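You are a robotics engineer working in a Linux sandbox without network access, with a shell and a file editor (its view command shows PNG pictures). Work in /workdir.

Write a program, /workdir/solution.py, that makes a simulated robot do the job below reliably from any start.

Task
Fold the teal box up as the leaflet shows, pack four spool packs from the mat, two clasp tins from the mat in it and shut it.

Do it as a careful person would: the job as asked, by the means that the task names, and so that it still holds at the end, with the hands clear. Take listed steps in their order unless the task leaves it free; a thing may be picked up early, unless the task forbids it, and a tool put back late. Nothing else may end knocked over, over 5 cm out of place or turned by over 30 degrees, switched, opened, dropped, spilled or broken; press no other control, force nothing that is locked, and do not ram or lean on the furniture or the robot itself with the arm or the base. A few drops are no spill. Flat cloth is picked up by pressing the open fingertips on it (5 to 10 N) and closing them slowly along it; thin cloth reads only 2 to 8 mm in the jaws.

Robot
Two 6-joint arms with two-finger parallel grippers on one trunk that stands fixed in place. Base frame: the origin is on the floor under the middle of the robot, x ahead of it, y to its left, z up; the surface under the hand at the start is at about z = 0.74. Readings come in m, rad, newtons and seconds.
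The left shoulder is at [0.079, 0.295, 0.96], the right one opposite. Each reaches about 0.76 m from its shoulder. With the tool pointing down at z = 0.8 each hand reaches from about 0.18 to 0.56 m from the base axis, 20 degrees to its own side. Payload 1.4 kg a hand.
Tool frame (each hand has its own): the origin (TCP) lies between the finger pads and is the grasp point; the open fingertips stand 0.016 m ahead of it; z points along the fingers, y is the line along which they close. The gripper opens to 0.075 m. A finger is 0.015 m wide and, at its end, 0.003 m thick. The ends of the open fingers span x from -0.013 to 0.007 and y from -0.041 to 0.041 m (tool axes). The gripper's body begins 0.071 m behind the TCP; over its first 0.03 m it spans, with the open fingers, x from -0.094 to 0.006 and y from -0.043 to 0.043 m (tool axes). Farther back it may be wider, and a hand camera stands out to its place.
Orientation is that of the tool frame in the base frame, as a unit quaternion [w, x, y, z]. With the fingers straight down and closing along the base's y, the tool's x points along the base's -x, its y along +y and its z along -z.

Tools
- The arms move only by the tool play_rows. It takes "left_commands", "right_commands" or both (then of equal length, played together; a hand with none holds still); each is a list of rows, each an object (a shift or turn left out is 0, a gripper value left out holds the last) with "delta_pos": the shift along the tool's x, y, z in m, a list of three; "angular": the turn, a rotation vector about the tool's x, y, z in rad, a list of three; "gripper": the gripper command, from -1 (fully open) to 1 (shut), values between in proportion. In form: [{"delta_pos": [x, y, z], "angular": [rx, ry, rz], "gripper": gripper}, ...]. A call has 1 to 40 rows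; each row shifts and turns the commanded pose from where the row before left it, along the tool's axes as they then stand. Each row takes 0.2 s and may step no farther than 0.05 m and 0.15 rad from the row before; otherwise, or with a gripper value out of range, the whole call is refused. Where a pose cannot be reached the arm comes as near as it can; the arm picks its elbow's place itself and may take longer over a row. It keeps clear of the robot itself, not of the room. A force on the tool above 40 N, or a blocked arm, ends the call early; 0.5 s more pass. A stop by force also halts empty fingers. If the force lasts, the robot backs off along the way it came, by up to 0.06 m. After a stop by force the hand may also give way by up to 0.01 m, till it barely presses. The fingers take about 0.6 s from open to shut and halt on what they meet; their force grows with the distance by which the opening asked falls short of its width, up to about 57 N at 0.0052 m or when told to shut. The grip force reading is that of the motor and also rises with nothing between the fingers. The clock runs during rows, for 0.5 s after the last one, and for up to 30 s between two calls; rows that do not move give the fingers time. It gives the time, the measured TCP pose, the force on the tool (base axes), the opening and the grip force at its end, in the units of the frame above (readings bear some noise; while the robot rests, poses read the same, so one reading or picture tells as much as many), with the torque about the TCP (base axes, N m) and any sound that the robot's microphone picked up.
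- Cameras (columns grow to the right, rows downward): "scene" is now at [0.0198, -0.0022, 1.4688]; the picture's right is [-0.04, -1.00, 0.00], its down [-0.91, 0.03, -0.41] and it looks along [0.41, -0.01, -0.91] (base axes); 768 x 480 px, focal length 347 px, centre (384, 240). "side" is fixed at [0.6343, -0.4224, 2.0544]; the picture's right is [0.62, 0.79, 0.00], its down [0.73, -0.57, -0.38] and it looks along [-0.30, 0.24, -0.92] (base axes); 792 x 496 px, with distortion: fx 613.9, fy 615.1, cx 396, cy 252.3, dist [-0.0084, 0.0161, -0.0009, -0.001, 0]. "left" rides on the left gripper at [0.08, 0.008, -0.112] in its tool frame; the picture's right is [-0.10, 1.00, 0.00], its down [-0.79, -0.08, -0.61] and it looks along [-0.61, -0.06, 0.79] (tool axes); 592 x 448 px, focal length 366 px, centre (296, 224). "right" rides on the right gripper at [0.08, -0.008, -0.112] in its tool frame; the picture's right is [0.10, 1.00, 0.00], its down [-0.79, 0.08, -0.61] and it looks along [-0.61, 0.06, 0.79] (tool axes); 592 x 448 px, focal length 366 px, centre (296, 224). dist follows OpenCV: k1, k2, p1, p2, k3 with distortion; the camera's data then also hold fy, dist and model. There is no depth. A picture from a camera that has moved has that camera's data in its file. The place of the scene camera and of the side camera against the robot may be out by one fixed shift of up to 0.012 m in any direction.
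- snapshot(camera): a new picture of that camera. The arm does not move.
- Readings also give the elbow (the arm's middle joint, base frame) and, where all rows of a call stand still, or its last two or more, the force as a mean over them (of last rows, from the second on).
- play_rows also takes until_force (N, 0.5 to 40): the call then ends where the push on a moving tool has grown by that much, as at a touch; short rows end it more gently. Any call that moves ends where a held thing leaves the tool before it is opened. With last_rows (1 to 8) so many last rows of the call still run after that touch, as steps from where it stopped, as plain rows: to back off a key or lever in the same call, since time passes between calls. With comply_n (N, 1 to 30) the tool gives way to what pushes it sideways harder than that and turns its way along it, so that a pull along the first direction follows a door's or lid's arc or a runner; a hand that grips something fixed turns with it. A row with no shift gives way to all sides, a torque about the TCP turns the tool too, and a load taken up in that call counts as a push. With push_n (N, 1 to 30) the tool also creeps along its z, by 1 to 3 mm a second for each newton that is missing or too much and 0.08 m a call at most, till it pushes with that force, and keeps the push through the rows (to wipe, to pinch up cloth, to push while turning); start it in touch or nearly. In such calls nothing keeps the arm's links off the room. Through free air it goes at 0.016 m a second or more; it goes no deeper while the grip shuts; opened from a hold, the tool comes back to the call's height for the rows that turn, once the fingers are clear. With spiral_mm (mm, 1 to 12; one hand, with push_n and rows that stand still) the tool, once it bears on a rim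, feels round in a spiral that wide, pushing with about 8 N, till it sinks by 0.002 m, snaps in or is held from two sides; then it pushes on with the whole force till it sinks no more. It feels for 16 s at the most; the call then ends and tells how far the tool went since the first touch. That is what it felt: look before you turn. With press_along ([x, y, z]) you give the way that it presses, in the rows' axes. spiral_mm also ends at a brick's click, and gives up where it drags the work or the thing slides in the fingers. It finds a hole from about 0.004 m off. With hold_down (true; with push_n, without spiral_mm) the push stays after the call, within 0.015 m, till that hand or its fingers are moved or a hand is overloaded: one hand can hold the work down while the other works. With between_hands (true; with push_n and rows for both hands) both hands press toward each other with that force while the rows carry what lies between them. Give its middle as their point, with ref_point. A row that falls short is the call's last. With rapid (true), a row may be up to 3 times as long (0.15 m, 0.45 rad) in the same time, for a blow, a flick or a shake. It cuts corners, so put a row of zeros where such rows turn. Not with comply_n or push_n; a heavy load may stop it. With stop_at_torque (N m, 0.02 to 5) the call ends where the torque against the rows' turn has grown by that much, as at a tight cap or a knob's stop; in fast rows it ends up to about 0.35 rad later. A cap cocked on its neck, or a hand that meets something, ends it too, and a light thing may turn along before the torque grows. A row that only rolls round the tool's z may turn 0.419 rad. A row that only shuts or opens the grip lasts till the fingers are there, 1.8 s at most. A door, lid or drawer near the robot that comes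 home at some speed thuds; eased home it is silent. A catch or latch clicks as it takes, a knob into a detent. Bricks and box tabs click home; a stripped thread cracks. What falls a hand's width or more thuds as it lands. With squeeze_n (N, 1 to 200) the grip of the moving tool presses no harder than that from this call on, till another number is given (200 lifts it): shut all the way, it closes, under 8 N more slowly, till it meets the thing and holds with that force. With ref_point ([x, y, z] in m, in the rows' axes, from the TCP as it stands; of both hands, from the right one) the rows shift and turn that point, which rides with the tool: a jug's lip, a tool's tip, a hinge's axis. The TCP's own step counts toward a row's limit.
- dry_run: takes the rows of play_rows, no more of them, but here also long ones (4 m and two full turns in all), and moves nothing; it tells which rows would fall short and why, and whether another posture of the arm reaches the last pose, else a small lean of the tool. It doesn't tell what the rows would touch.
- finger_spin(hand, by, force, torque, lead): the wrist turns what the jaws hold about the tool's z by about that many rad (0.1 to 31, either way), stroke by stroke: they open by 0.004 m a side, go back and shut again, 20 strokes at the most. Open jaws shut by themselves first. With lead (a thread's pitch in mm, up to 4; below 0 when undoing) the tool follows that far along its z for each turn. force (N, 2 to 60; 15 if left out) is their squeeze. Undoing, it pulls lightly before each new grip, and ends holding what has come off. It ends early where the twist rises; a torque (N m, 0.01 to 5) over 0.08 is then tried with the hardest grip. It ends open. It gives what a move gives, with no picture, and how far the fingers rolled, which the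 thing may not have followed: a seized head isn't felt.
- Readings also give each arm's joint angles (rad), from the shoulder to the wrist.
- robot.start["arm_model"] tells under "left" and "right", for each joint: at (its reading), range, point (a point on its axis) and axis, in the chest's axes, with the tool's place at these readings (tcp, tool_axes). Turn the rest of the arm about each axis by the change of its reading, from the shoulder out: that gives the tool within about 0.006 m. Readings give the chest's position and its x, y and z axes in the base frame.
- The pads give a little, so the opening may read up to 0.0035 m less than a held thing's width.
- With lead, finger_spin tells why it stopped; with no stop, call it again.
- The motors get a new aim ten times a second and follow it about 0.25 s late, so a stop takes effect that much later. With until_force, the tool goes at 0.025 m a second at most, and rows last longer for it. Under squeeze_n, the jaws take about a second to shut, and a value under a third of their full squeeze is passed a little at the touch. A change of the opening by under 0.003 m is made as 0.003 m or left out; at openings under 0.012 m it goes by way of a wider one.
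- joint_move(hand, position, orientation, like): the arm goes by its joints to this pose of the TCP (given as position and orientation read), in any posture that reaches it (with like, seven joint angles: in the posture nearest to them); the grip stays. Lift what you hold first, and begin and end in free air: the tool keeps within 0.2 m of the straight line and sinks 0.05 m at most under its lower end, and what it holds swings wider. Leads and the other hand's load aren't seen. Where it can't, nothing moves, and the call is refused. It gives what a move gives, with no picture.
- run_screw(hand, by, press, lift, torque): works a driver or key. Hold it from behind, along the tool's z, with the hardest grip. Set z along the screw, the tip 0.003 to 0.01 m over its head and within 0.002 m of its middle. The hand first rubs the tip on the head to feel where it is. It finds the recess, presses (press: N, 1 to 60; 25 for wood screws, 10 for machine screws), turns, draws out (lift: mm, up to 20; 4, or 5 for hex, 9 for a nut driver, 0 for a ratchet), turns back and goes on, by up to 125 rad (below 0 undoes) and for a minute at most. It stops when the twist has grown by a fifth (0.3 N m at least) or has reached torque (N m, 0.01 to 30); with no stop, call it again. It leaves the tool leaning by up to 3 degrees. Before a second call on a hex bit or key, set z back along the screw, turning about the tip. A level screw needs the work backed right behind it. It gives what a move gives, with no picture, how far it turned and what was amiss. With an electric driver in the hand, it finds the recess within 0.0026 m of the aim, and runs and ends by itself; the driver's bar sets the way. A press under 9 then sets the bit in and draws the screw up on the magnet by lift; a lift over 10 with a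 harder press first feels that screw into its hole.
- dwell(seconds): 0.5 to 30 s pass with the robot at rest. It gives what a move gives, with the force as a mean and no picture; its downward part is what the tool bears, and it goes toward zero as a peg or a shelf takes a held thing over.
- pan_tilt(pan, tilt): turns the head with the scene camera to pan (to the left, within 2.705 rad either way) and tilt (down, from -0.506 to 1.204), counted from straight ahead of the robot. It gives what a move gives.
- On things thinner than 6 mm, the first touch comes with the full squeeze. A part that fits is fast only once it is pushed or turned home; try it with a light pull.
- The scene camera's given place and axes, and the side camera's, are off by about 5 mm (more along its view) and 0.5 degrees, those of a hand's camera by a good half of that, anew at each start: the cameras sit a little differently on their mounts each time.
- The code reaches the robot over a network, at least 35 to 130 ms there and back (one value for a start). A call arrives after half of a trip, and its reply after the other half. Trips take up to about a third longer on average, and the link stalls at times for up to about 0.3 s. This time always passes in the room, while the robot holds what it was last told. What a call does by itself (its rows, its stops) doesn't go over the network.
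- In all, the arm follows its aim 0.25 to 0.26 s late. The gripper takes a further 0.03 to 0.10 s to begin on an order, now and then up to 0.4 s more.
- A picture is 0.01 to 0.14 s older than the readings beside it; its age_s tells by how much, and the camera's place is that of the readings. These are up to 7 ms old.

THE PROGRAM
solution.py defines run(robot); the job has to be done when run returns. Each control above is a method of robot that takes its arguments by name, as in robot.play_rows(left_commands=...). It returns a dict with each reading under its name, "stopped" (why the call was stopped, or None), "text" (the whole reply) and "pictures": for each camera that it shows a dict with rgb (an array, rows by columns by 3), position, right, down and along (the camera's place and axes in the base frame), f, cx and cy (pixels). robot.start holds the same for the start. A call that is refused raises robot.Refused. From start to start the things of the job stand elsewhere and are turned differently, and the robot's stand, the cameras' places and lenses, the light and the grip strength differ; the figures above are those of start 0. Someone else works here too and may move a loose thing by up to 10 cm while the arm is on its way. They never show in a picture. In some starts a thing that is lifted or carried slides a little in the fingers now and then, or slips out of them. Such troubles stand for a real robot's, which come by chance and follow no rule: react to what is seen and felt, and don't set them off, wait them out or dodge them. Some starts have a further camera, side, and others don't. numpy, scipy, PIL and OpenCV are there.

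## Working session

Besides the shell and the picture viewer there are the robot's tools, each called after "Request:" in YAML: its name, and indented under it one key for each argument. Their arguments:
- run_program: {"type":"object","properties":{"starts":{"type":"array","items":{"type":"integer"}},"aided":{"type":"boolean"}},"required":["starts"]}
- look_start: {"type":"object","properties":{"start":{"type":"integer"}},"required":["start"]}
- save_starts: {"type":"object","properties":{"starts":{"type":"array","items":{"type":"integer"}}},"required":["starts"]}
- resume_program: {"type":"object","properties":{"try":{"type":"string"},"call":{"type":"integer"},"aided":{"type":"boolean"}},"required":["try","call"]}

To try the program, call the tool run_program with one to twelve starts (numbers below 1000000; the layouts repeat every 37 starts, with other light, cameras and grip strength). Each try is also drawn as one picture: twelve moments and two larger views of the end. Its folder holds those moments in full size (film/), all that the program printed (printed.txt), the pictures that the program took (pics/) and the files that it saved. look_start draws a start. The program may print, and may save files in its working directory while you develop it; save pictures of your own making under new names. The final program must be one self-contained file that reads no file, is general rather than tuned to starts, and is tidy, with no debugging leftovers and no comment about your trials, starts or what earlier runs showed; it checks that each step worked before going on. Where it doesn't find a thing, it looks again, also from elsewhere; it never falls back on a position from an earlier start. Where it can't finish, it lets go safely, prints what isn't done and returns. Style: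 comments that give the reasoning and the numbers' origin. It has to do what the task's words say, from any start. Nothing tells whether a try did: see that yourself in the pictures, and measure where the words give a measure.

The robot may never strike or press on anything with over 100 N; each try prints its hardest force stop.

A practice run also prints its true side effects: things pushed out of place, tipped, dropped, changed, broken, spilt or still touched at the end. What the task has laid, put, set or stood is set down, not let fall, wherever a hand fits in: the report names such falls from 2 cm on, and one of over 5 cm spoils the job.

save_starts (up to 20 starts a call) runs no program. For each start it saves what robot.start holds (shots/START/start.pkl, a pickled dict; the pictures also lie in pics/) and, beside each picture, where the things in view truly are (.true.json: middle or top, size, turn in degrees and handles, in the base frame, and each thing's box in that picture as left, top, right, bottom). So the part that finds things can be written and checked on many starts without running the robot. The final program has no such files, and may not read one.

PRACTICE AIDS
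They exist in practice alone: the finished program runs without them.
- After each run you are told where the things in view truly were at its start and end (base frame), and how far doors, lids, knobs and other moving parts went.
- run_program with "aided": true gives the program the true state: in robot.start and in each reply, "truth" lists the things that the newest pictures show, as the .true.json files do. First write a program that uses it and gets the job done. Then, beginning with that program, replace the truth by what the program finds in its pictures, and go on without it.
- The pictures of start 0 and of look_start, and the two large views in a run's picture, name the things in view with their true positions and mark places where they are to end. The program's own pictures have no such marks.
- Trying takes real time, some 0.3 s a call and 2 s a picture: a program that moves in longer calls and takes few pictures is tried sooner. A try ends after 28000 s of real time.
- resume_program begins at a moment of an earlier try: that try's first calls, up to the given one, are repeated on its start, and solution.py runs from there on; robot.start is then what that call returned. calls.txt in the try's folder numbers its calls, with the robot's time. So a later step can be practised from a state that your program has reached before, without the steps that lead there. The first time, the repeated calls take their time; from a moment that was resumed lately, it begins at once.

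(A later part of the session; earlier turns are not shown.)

```bash
cd /workdir; ls; wc -l src/*; cat mk.sh; cat dev/w.py
```

```text
dev
mk.sh
pics
runs
shots
solution.py
src
start0
view
   104 src/p0_head.py
   296 src/p1_arm.py
    94 src/p2_box.py
   225 src/p3_view.py
    83 src/p4_items.py
   302 src/p5_bench.py
   261 src/p6_plan.py
   525 src/p7_fold.py
   179 src/p8_pack.py
   143 src/p9_main.py
  2212 total
#!/bin/bash
# mk.sh ["python line"]: development build; mk.sh final: the program itself
cd /workdir
if [ "$1" = final ]; then cat src/p[0-9]*.py > solution.py; else { cat src/p[0-9]*.py dev/w.py; echo "$1"; } > solution.py; fi
(cd /tmp && python3 -c "exec(compile(open('/workdir/solution.py').read(),'s','exec'))") && wc -l solution.py


# ---- development wrapper (never part of the final program)
import pickle,sys,time,glob,traceback,builtins
np.set_printoptions(precision=3,suppress=True,linewidth=250)
RESUME=None; STOP=None; FIRST=None
LOGF=open('log.txt','a'); G={'n':0,'stage':0,'last':{},'t0':time.time(),'steps':[],'off':None,'known':{}}
def log(*a): builtins.print(*a,file=LOGF,flush=True)
def print(*a): log('PRINT',*a); builtins.print(G['n'],*[str(x)[:110] for x in a])
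AB={'far wall':'fW','near wall':'nW','far front ear':'ffe','near front ear':'nfe','far back ear':'fbe','near back ear':'nbe','front wall':'FW','wall top':'wt','inner wall':'iw','back wall':'BW','lid':'lid','flap':'fl','far wing':'fg','near wing':'ng'}
def truth():
    T={t['name'][9:]:t for t in G['last'].get('truth',[]) if t['name'].startswith('teal box')}; s={}
    for k,t in T.items():
        if k=='': s.update(x=t['centre'][0],y=t['centre'][1],yaw=t['yaw']%360-180,tilt=t.get('tilt',0))
        elif 'now' in t: s[k.replace('left side','far wall').replace('right side','near wall').replace('left','far').replace('right','near').replace('lid w','w').replace('lid f','f')]=t['now']
    for k,v in s.items(): G['known'][k]=v
    return {**{k:v for k,v in G['known'].items() if k in AB},**s}
def show(s):
    if not s: return ''
    return ('[%.0f %.0f %.0f%s] '%(s['x']*1e3,s['y']*1e3,s['yaw'],' T%d'%s['tilt'] if s.get('tilt') else '') if 'x' in s else '')+' '.join('%s=%.0f'%(a,s[k]) for k,a in AB.items() if abs(s.get(k,0))>1.5)
class Spy:
    def __init__(s,r): s.r=r; s.start=r.start; s.Refused=r.Refused; G['last']=r.start
    def __getattr__(s,k):
        def f(**kw):
            G['n']+=1
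            try: r=getattr(s.r,k)(**kw)
            except s.Refused as e: log(G['n'],'REFUSED',k,str(e)[:200]); raise
            G['last']={**G['last'],**r}; truth()
            if r.get('stopped') or r.get('heard'): log(G['n'],'   !',r.get('stopped'),r.get('heard'))
            return r
        return f
def wrap(cls,name):
    def deco(g):
        f=getattr(cls,name); setattr(cls,name,lambda *a,**k:g(f,*a,**k))
    return deco
@wrap(Rig,'play')
def _(f,rig,steps,**o):
    fr=sys._getframe(2); names=[]
    while fr and len(names)<2:
        if fr.f_code.co_name not in('<lambda>','_','go','swing','lead'): names.append('%s:%d'%(fr.f_code.co_name,fr.f_lineno))
        fr=fr.f_back
    try: f(rig,steps,**o)
    finally:
        b=G['bench']; out=[]; R=frame_of(b.box).R if b.box else np.eye(3)
        for side in steps:
            a=rig.arms[side]; p=a.pose().p; t=frame_of(b.box).local(p) if b.box else p
            lag=(np.linalg.norm(a.commanded[0]-a.reading[0])*1e3,np.linalg.norm(rotvec(a.commanded[1]@a.reading[1].T))*100)
            out.append(('lag%.0f/%.0f '%lag if lag[0]>60 or lag[1]>20 else '')+'%s(%s) e(%s) g%.1f/%.0f F(%s)'%(side[0].upper(),*(' '.join('%.0f'%x for x in v) for v in(t*1e3,(p-a.goal.p)@R*1e3)),a.opening*1e3,a.grip,' '.join('%.0f'%x for x in np.array(G['last'][side+'_wrist_force'])@R)))
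        log(G['n'],'%.0fs'%G['last'].get('clock',0),'<'.join(names),*out,show(truth()) if not names[0].startswith('travel') else '')
def save(b):
    d={k:v for k,v in b.__dict__.items() if k not in('robot','rig','arms','items','packed','mat','misses')}
    flat=lambda it:it and (it.kind.name,)+tuple(it[1:])
    arms={s:{k:(tuple(v) if isinstance(v,Aim) else v) for k,v in a.__dict__.items()} for s,a in b.arms.items()}
    pickle.dump((d,arms,b.rig.heard,[list(map(flat,l)) for l in(b.items,b.packed,[b.mat])],G['stage'],G['off']),open('state%d.pkl'%G['n'],'wb'))
def restore(b,file):
    d,arms,b.rig.heard,lists,G['stage'],G['off']=pickle.load(open(file,'rb')); b.__dict__.update(d); K={k.name:k for k in(PACK,TIN,DARK_MAT)}
    b.items,b.packed,(b.mat,)=[[it and Item(K[it[0]],*it[1:]) for it in l] for l in lists]
    for s,a in b.arms.items(): a.__dict__.update(arms[s]); a.goal=Aim(*a.goal)
@wrap(Bench,'look')
def _(f,b,expected=None):
    t0=time.time(); before=b.box; v=f(b,expected); T=truth(); d={}
    if 'x' in T:
        if G['off'] is None: G['off']={k:b.box[k]-T[k] for k in('x','y','yaw')}
        d={k:b.box[k]-T[k]-G['off'].get(k,0) for k in T if k in b.box}
    log(G['n'],'LOOK',show(b.box),'| err',show(d),'| items',len(b.items),len(b.packed),'ov %.2f'%v.overlap(b.box)[0],'%.0fs/%.0fs'%(time.time()-t0,time.time()-G['t0']))
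    if b.packed or G['stage']==7:
        log('   est',[(i.kind.name[0],round(i.x*1e3),round(i.y*1e3),round(i.yaw)) for i in b.items])
        if 'x' in T: log('   true',[(t['name'][0],*(round(float(x)*1e3) for x in frame_of(T).local(np.array([*t['centre'][:2],t['foot_top_z'][0]]))),round((t['yaw']-T['yaw']+90)%180-90),t.get('tilt')) for t in G['last']['truth'] if t['name'] in('spool pack','clasp tin')])
    pickle.dump((b.box,T,G['off'],dict(before=before,expected=expected,png=cv2.imencode('.png',v.rgb)[1],known=cv2.imencode('.png',v.known.astype(np.uint8))[1],f=v.f,centre=v.centre,place=v.place,axes=v.axes)),open('look%d.pkl'%G['n'],'wb')); save(b); return v
@wrap(Bench,'calibrate')
def _(f,b,arm):
    r=f(b,arm); log('CAL',arm.side,r,np.degrees(arm.errors[:6]).round(1),(arm.errors[6:9]*1e3).round(1)); return r
def perform(b,step,choice,wary,f=perform):
    log('STEP',step.name,'m=%.2f s=%.2f'%(choice.margin,choice.score),'/'.join('%s%+d,%d'%(c[0],w.flip,w.lean) for c,w in zip(choice.cast,choice.ways)),show(step.leaves))
    r=f(b,step,choice,wary); G['steps'].append(AB.get(step.name,step.name[0])+('%.0f'%b.box[step.name] if step.name in b.box else '')); return r
def move_item(b,t,f=move_item):
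    log('ITEM',t.start.item.kind.name,t.side,t.lean,'s=%.2f'%t.score,np.array(t.start.item[1:]),t.start.heading,'->',np.array(t.end.item[1:]),t.end.heading); G['steps'].append('i'+t.side[0]); f(b,t)
def run(robot):
    G['bench']=b=Bench(Spy(robot))
    if RESUME:
        key=(round(robot.start['clock'])); 
        for run_,n in RESUME:
            restore(b,glob.glob(f'/workdir/runs/{run_}*/state{n}.pkl')[0]); G['n']=n
    try:
        for G['stage'] in range(G['stage'] if FIRST is None else FIRST,len(STAGES) if STOP is None else STOP):
            log('STAGE',STAGES[G['stage']].__name__); STAGES[G['stage']](b)
        print('DONE')
    except (GiveUp,Setback,robot.Refused) as reason:
        b.back_off(); print(f'Not done: {reason}.')
    except Exception:
        log(traceback.format_exc()); builtins.print(traceback.format_exc()[-400:])
    log('STEPS',*G['steps']); builtins.print(*G['steps'],'|',show(b.box),'%.0fs'%(time.time()-G['t0']))
```

```bash
cd /workdir; cat src/p0* src/p1*
```

```text
"""Fold the teal mailer box, pack it from the mat and shut it.

The arms are soft, their readings are some degrees off and the card springs
back, so the program works like this:

1. The flat blank, whose outline is known, serves as the target on which the
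   head camera and both arms are calibrated.
2. Every fold is bent past its angle, by as much as the crease springs back.
3. After every stroke a hinged model of the box is fitted to a new picture; the
   next stroke is chosen by what that shows.
4. Before each step the box is slid to where the arms can do it best.

Lengths are in m, forces in N, joint angles in rad, all other angles in degrees.
"""
from collections import Counter, namedtuple
from itertools import product

import cv2
import numpy as np
from scipy.optimize import least_squares
from scipy.spatial import cKDTree
from scipy.spatial.distance import cdist
from scipy.spatial.transform import Rotation

X, Y, UP = np.eye(3)
TABLE = 0.74  # height of the table top
SIDES = ('left', 'right')
NO_PUSH = np.zeros(6)


class Setback(Exception):
    """A stroke did not go as planned; look again and try anew."""


class GiveUp(Exception):
    """The job cannot be finished."""


# ------------------------------------------------------------------- geometry

def spin(vector):
    """Matrix of a rotation vector (rad)."""
    return cv2.Rodrigues(np.asarray(vector, float))[0]


def turn(axis, angle):
    """Matrix of a turn about a unit axis."""
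    return spin(axis * np.radians(angle))


def rotvec(R):
    return Rotation.from_matrix(R).as_rotvec()


def cross(a, b):
    """Cross product of two plain vectors (much quicker than numpy's)."""
    return np.array([a[1] * b[2] - a[2] * b[1], a[2] * b[0] - a[0] * b[2], a[0] * b[1] - a[1] * b[0]])


def ray(angle):
    """Unit vector in a plane."""
    return np.array([np.cos(np.radians(angle)), np.sin(np.radians(angle))])


def bearing(vector):
    return np.degrees(np.arctan2(vector[1], vector[0]))


def upright(x, lean=0):
    """Fingers down, the tool's x along the level vector x; lean tips the hand toward its camera."""
    return np.array([x, cross(-UP, x), -UP]).T @ turn(Y, -lean)


def wrench(force, torque=(0, 0, 0)):
    return np.r_[force, torque]


# Where the middle between the fingertips' ends is to be, how the tool stands, the
# opening asked for (None: as before) and the wrench that the tips are to give.
Aim = namedtuple('Aim', 'p R gap push', defaults=(None, NO_PUSH))


def raised(aim, height):
    return aim._replace(p=aim.p + UP * height)


class Frame:
    """A place on the table: origin on its top, turned about the vertical."""

    def __init__(self, x, y, yaw):
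        self.origin, self.R = np.array([x, y, TABLE]), turn(UP, yaw)

    def place(self, points):
        return self.origin + np.asarray(points) @ self.R.T

    def local(self, points):
        return (points - self.origin) @ self.R

    def outward(self, aim):
        return Aim(self.place(aim.p), self.R @ aim.R, aim.gap, (aim.push.reshape(2, 3) @ self.R.T).ravel())

    def inward(self, aim):
        return Aim(self.local(aim.p), self.R.T @ aim.R, aim.gap)


# ----------------------------------------------------------------------- arms

# Link lengths and ranges are those of robot.start["arm_model"]. Its third joint is
# locked; the other six are counted so that both arms have the same formulas.
SHOULDER = {'left': np.array([0.06, 0.3, 0.96]), 'right': np.array([0.06, -0.3, 0.96])}
UPPER_ARM, FOREARM, WRIST = 0.264, np.array([0.245, 0, 0.06]), 0.074
TCP_FROM_WRIST = np.array([0.044, 0, 0.1663])  # in tool axes
Q_LOW = np.array([-2.58, -1.535, -1.535, -1.535, -1.535, -2.059])
Q_HIGH = np.array([2.58, 2.059, 1.483, 1.535, 1.535, 2.059])
ELBOW_LIMIT = -0.92  # straighter than this, small offsets throw the hand about
TIP = 0.016  # the fingers' ends stand this far ahead of the TCP
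WIDE = 0.075  # the jaws' full opening
# Out of the head camera's view of the table, high above everything on it.
PARKED = {'left': np.array([0.7, 0.1, 0, 1.4, 0, 0]), 'right': np.array([-0.9, 0.1, 0, 1.4, 0, 0])}

# How the joints answer, identified from commanded against read angles and from hand
# pictures: each is a spring (N m/rad) that stops short by a friction band (rad), which
# grows with its load. Unseen by the motors, the links sag and flex (rad/N m) and have play.
STIFFNESS = np.array([80, 80, 80, 10, 10, 10.])
BAND, BAND_PER_LOAD, DROOP = np.array([0.007, 0.007, 0.006, 0.018, 0.0165, 0.014]), 0.0022, 0.0005
SAG = np.array([0, 0.0015, 0.0005, 0.009, 0.009, 0])
FLEX = np.array([0, 0, 0.001, 0.008, 0.010, 0.010])
PLAY = np.array([0.003, 0.0005, 0, 0.001, 0.001, 0])
LINK_WEIGHTS = np.array([1.2, 0.9, 0.45, 0.4, 0.7]) * 9.8

# The hand cameras' nominal mounts in the tool frame, as the task gives them.
LENS_AXES = {'left': spin([-0.4966, -0.5472, 1.6017]), 'right': spin([-0.5334, -0.4836, 1.4156])}
LENS_PLACE = {'left': np.array([0.08, 0.0078, -0.1115]), 'right': np.array([0.08, -0.0078, -0.1115])}


def forward(side, q):
    """TCP, tool axes, and each joint's place and axis, for one posture or an array of them."""
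    def swung(a, b, angle):
        c, s = np.cos(angle)[..., None], np.sin(angle)[..., None]
        return a * c + b * s, b * c - a * s

    out, across = swung(X, Y, q[..., 0])
    (z2, _), (z3, x3), (z4, x4) = (swung(UP, out, q[..., 1:k].sum(axis=-1)) for k in (2, 3, 4))
    x5, y5 = swung(x4, across, q[..., 4])
    y6, z6 = swung(y5, z4, q[..., 5])
    R, none = np.stack([-z6, y6, x5], axis=-1), np.zeros_like(out)
    joints = np.stack([none + SHOULDER[side], out * 0.02, z2 * UPPER_ARM, x3 * FOREARM[0] + z3 * FOREARM[2],
                       x4 * WRIST, none], axis=-2).cumsum(axis=-2)
    axes = np.stack([none + UP, across, across, across, z4, x5], axis=-2)
    return joints[..., 5, :] + R @ TCP_FROM_WRIST, R, joints, axes


def jacobian(side, q, ahead=0):
    """Of a point that far ahead of the TCP."""
    p, R, joints, axes = forward(side, q)
    levers = (p + R[..., 2] * ahead)[..., None, :] - joints
    return np.concatenate([cross(axes.T, levers.T), axes.T]).T.swapaxes(-1, -2)


def strain(side, q, push):
    """How far beyond a posture the command has to lie for the joints' springs to give a push at the
    fingertips, and what share that is of the lag allowed: at 0.11 m or 0.35 rad an arm counts as blocked."""
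    windup = (push[..., None, :] @ jacobian(side, q, TIP))[..., 0, :] * (1 / STIFFNESS + FLEX)
    lag = (jacobian(side, q) @ windup[..., None]).reshape(*q.shape[:-1], 2, 3)
    share = (np.linalg.norm(lag, axis=-1) / (0.088, 0.29)).max(axis=-1)
    return windup / np.maximum(share, 1)[..., None], share


def inverse(side, p, R):
    """Joint angles (elbow up) for any array of TCP poses; NaN where out of reach."""
    w = p - R @ TCP_FROM_WRIST - SHOULDER[side]
    q1 = np.arctan2(w[..., 1], w[..., 0])
    c, s = np.cos(q1), np.sin(q1)
    (yx, yy, yz), (zx, zy, zz) = ((c * R[..., 0, k] + s * R[..., 1, k], c * R[..., 1, k] - s * R[..., 0, k],
                                   R[..., 2, k]) for k in (1, 2))
    q5 = np.arcsin(np.clip(zy, -1, 1))
    pitch = (np.arctan2(-zz, zx) + np.pi / 2) % (2 * np.pi) - np.pi / 2
    c, s = np.cos(pitch), np.sin(pitch)
    q6 = np.arctan2(s * yx + c * yz, np.cos(q5) * yy - np.sin(q5) * (c * yx - s * yz))
    out, up = np.hypot(w[..., 0], w[..., 1]) - 0.02 - WRIST * c, w[..., 2] + WRIST * s
    span = np.hypot(out, up)
    cosine = (UPPER_ARM ** 2 + span ** 2 - FOREARM @ FOREARM) / (2 * UPPER_ARM * span)
    q2 = np.arctan2(out, up) - np.arccos(np.where(abs(cosine) <= 1, cosine, np.nan))
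    fore = np.arctan2(UPPER_ARM * np.cos(q2) - up, out - UPPER_ARM * np.sin(q2)) + np.arctan2(FOREARM[2], FOREARM[0])
    return np.stack([q1, q2, fore - q2, pitch - fore, q5, q6], axis=-1)


def joint_slack(q):
    """How far the nearest joint is from its limit; -1 where out of reach."""
    slack = np.minimum(np.minimum(q - Q_LOW, Q_HIGH - q).min(axis=-1), q[..., 2] - ELBOW_LIMIT)
    return np.nan_to_num(slack, nan=-1)


def gravity(side, q):
    """Torque of the arm's own weight on each joint."""
    _, R, joints, axes = forward(side, q)
    middles = np.vstack([(joints[1:4] + joints[2:5]) / 2, joints[4], joints[4] + R[:, 2] * 0.07])
    torques = np.zeros(6)
    for j in range(1, 6):
        moment = LINK_WEIGHTS[j - 1:] @ (middles[j - 1:] - joints[j])
        torques[j] = axes[j, 1] * moment[0] - axes[j, 0] * moment[1]
    return torques


def hand_balls(gap):
    """Balls (x, y, z from the fingertips, radius) that fill the hand, by the task's measures."""
    balls = [(x, s * (gap / 2 + 0.002 + 0.01 * k), -0.004 - 0.083 * k, 0.004 + 0.008 * k)
             for s in (-1, 1) for k in np.linspace(0, 1, 5) for x in (0.003, -0.003 - 0.04 * k, -0.009 - 0.075 * k)]
    balls += [(x, y, z, 0.018) for x in (-0.078, -0.044, -0.01) for y in (-0.035, 0, 0.035) for z in (-0.104, -0.135)]
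    return np.array(balls + [(0.08, 0, -0.13, 0.024), (0.04, 0, -0.135, 0.014), (-0.044, 0, -0.18, 0.045)])


def arm_balls(side, q):
    """Balls (centres, radii) round hand and forearm, sized to where dry_run keeps the arms apart."""
    p, R, joints, axes = forward(side, q)
    rods = [(p + R @ a, p + R @ b, r) for a, b, r in (
        ((0, 0, 0), (-0.03, 0, -0.07), 0.008), ((-0.044, -0.04, -0.136), (-0.044, 0.04, -0.136), 0.015),
        ((-0.072, 0, -0.09), (-0.016, 0, -0.09), 0.018), ((-0.044, 0, -0.11), -TCP_FROM_WRIST, 0.025),
        ((0.08, 0, -0.115), (0, 0, -0.13), 0.012))]
    rods += [(joints[3], joints[4], 0.041), (joints[2], joints[3], 0.047), (joints[3], joints[3], 0.053),
             (joints[4] - axes[4] * 0.009, joints[4] + axes[4] * 0.065, 0.034)]
    return np.vstack([np.linspace(a, b, 7) for a, b, _ in rods]), np.repeat([r for *_, r in rods], 7)


def apart(one, other):
    """Room between two sets of balls."""
    return (cdist(one[0], other[0]) - one[1][:, None] - other[1]).min()


class Arm:
    """One arm: where its fingertips truly are, and the rows that bring them to an aim."""

    def __init__(self, side, reply):
        self.side = side
        # Found by calibration: joint offsets, a shift of the hand, turn and shift of its camera.
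        self.errors = np.zeros(15)
        self.read(reply)
        self.gap = self.opening
        self.settle()

    def read(self, reply):
        side = self.side
        a, s = reply[side + '_joint angles'], 1 if side == 'right' else -1
        q = np.array([s * a[0], a[1], a[3] - np.pi / 2, a[4], s * (np.pi / 2 - a[5]), s * a[6]])
        self.reading = (np.array(reply[side + '_position']),
                        Rotation.from_quat(np.roll(reply[side + '_orientation'], -1)).as_matrix())
        self.q, self.opening, self.grip = q, reply[side + '_finger_gap'], reply[side + '_gripper_force']

    def settle(self):
        """At the start and after a stop, the commanded pose is the measured one."""
        self.commanded = self.reading
        self.q_wanted, self.q_sent = self.q.copy(), self.q.copy()
        self.heading, self.push = np.zeros(6), NO_PUSH
        self.goal = self.pose()

    def true_angles(self, q, errors=None):
        errors = self.errors if errors is None else errors
        q = q + errors[:6] + SAG * gravity(self.side, q)
        J = jacobian(self.side, q)
        return q + J.T @ np.linalg.solve(J @ J.T + np.eye(6) * 1e-4, wrench(errors[6:9]))

    def tips_at(self, q, errors=None):
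        p, R = forward(self.side, self.true_angles(q, errors))[:2]
        return Aim(p + R[:, 2] * TIP, R)

    def links(self):
        """The read angles less what play and flex take: the links trail the motors."""
        lag = self.q_sent - self.q
        return self.q - PLAY * np.tanh(lag / 0.005) - FLEX * STIFFNESS * lag

    def pose(self):
        return self.tips_at(self.links())._replace(gap=self.opening)

    def lens_at(self, q, errors=None):
        """Place and axes of the hand camera."""
        errors = self.errors if errors is None else errors
        p, R = self.tips_at(q, errors)[:2]
        return (p + R @ (LENS_PLACE[self.side] + errors[12:] - UP * TIP),
                R @ LENS_AXES[self.side] @ spin(errors[9:12]))

    def rough(self, p, R):
        """Joint angles for arrays of fingertip poses, good enough for planning."""
        return inverse(self.side, p - self.errors[6:9] - R[..., 2] * TIP, R) - self.errors[:6] - SAG * 0.5

    def solve(self, aim):
        q = self.rough(aim.p, aim.R)
        if joint_slack(q) < -0.1:
            raise Setback(f'the {self.side} hand cannot reach {aim.p.round(3)}')
        for _ in range(2):
            p, R = self.tips_at(q)[:2]
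            miss = wrench(aim.p - p, rotvec(aim.R @ R.T))
            q = q + np.linalg.solve(jacobian(self.side, q + self.errors[:6], TIP), miss)
        return np.clip(q, Q_LOW, Q_HIGH)

    def row(self, q, gap, push):
        """The next row: the wanted angles, plus the friction band, plus the springs' wind-up."""
        side = self.side
        windup = strain(side, self.true_angles(q), push)[0] if push.any() else np.zeros(6)
        self.heading = np.clip(self.heading + (q - self.q_wanted) / 0.003, -1, 1)
        self.q_wanted, self.gap, self.push = q, gap, push
        weight = gravity(side, q)
        band = (BAND + BAND_PER_LOAD * abs(weight - windup * STIFFNESS)) * (1 + FLEX * STIFFNESS) + PLAY
        self.q_sent = np.clip(q + band * self.heading - DROOP * weight + windup, Q_LOW, Q_HIGH)
        (p0, R0), (p, R) = self.commanded, forward(side, self.q_sent)[:2]
        shift, twist = R0.T @ (p - p0), rotvec(R0.T @ R)
        excess = max(1, np.linalg.norm(shift) / 0.0495, np.linalg.norm(twist) / 0.148)  # a row's limits
        shift, twist = (shift / excess).round(4), (twist / excess).round(4)
        self.commanded = (p0 + R0 @ shift, R0 @ spin(twist))
        return {'delta_pos': shift.tolist(), 'angular': twist.tolist(),
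                'gripper': float(np.clip(1 - 2 * gap / WIDE, -1, 1))}

    def steps(self, aims, speed, turning, closing):
        """Straight lines through the aims, as one (angles, opening, push) a row."""
        last, steps = self.goal._replace(gap=self.gap, push=self.push), []
        for aim in aims:
            aim = aim._replace(gap=last.gap if aim.gap is None else aim.gap)
            twist = rotvec(last.R.T @ aim.R)
            rows = max(np.linalg.norm(aim.p - last.p) / speed, np.linalg.norm(twist) / turning,
                       abs(aim.gap - last.gap) / closing, np.linalg.norm((aim.push - last.push)[:3]) / 3, 1)
            for k in np.linspace(0, 1, int(np.ceil(rows - 1e-6)) + 1)[1:]:
                q = self.solve(Aim(last.p + (aim.p - last.p) * k, last.R @ spin(twist * k)))
                steps.append((q, last.gap + (aim.gap - last.gap) * k, last.push + (aim.push - last.push) * k))
            last = aim
        return steps + steps[-1:], last


class Rig:
    """Both arms and the calls that move them."""

    def __init__(self, robot):
        self.robot, self.heard = robot, ''
        self.arms = {side: Arm(side, robot.start) for side in SIDES}

    def take(self, reply):
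        for arm in self.arms.values():
            arm.read(reply)
        self.heard += str(reply.get('heard') or '')

    def play(self, steps, carrying=False, **options):
        """Play each arm's steps together; the shorter list holds its last one."""
        done, count, lost = 0, max(map(len, steps.values())), 0
        while done < count:
            rows = {side + '_commands': [self.arms[side].row(*own[min(k, len(own) - 1)])
                                         for k in range(done, min(count, done + 40))] for side, own in steps.items()}
            reply = self.robot.play_rows(**rows, **options)
            self.take(reply)
            stopped = str(reply['stopped'] or '')
            if 'held thing' in stopped and lost < 3 and not carrying:
                # Card that gives way in the jaws is reported like a lost thing, and the stop
                # takes the push off both hands: wind them up again and go on from that row.
                for side, arm in self.arms.items():
                    arm.commanded = arm.reading
                    steps.setdefault(side, [(arm.q_wanted, arm.gap, arm.push)])
                done = min(count - 1, done + next((int(w) for w in stopped.split() if w.isdigit()), 1))
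                count, lost = max(count, done + 3), lost + 1
                continue
            if stopped:
                for arm in self.arms.values():
                    arm.settle()
                raise Setback(stopped)
            short = [key for key in reply if 'out of reach' in key]
            if short:
                for side, arm in self.arms.items():
                    arm.settle()
                    self.sync(side)
                raise Setback(f'{short[0]}: {reply[short[0]]}')
            done += 40

    def go(self, aims, speed=0.015, turning=0.09, closing=0.006, **options):
        """Take each named hand straight through its aims; the rates are per row (0.2 s)."""
        plans = {side: self.arms[side].steps(own, speed, turning, closing) for side, own in aims.items()}
        for side, (_, last) in plans.items():
            self.arms[side].goal = last
        self.play({side: steps for side, (steps, _) in plans.items()}, **options)

    def swing(self, routes, gap=None):
        """Take each named arm by its joints through a list of postures."""
        steps = {}
        for side, route in routes.items():
            arm = self.arms[side]
            last, steps[side] = arm.q_wanted, []
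            for q in route:
                move = np.linalg.norm((jacobian(side, (q + last) / 2) @ (q - last)).reshape(2, 3), axis=1)
                count = int(max(move[0] / 0.025, move[1] / 0.09, abs(q - last).max() / 0.12)) + 2
                steps[side] += [(between, arm.gap if gap is None else gap, NO_PUSH)
                                for between in np.linspace(last, q, count + 1)[1:]]
                last = q
            steps[side].append(steps[side][-1])
            arm.goal = arm.tips_at(last)
        self.play(steps)

    def sync(self, side):
        """Rows are relative, so small errors add up; a joint move sets the command outright."""
        p, R = self.arms[side].commanded
        quaternion = np.roll(Rotation.from_matrix(R).as_quat(), 1)
        try:
            self.take(self.robot.joint_move(hand=side, position=p.tolist(), orientation=quaternion.tolist()))
        except self.robot.Refused:
            pass  # the command stays as the rows left it
```

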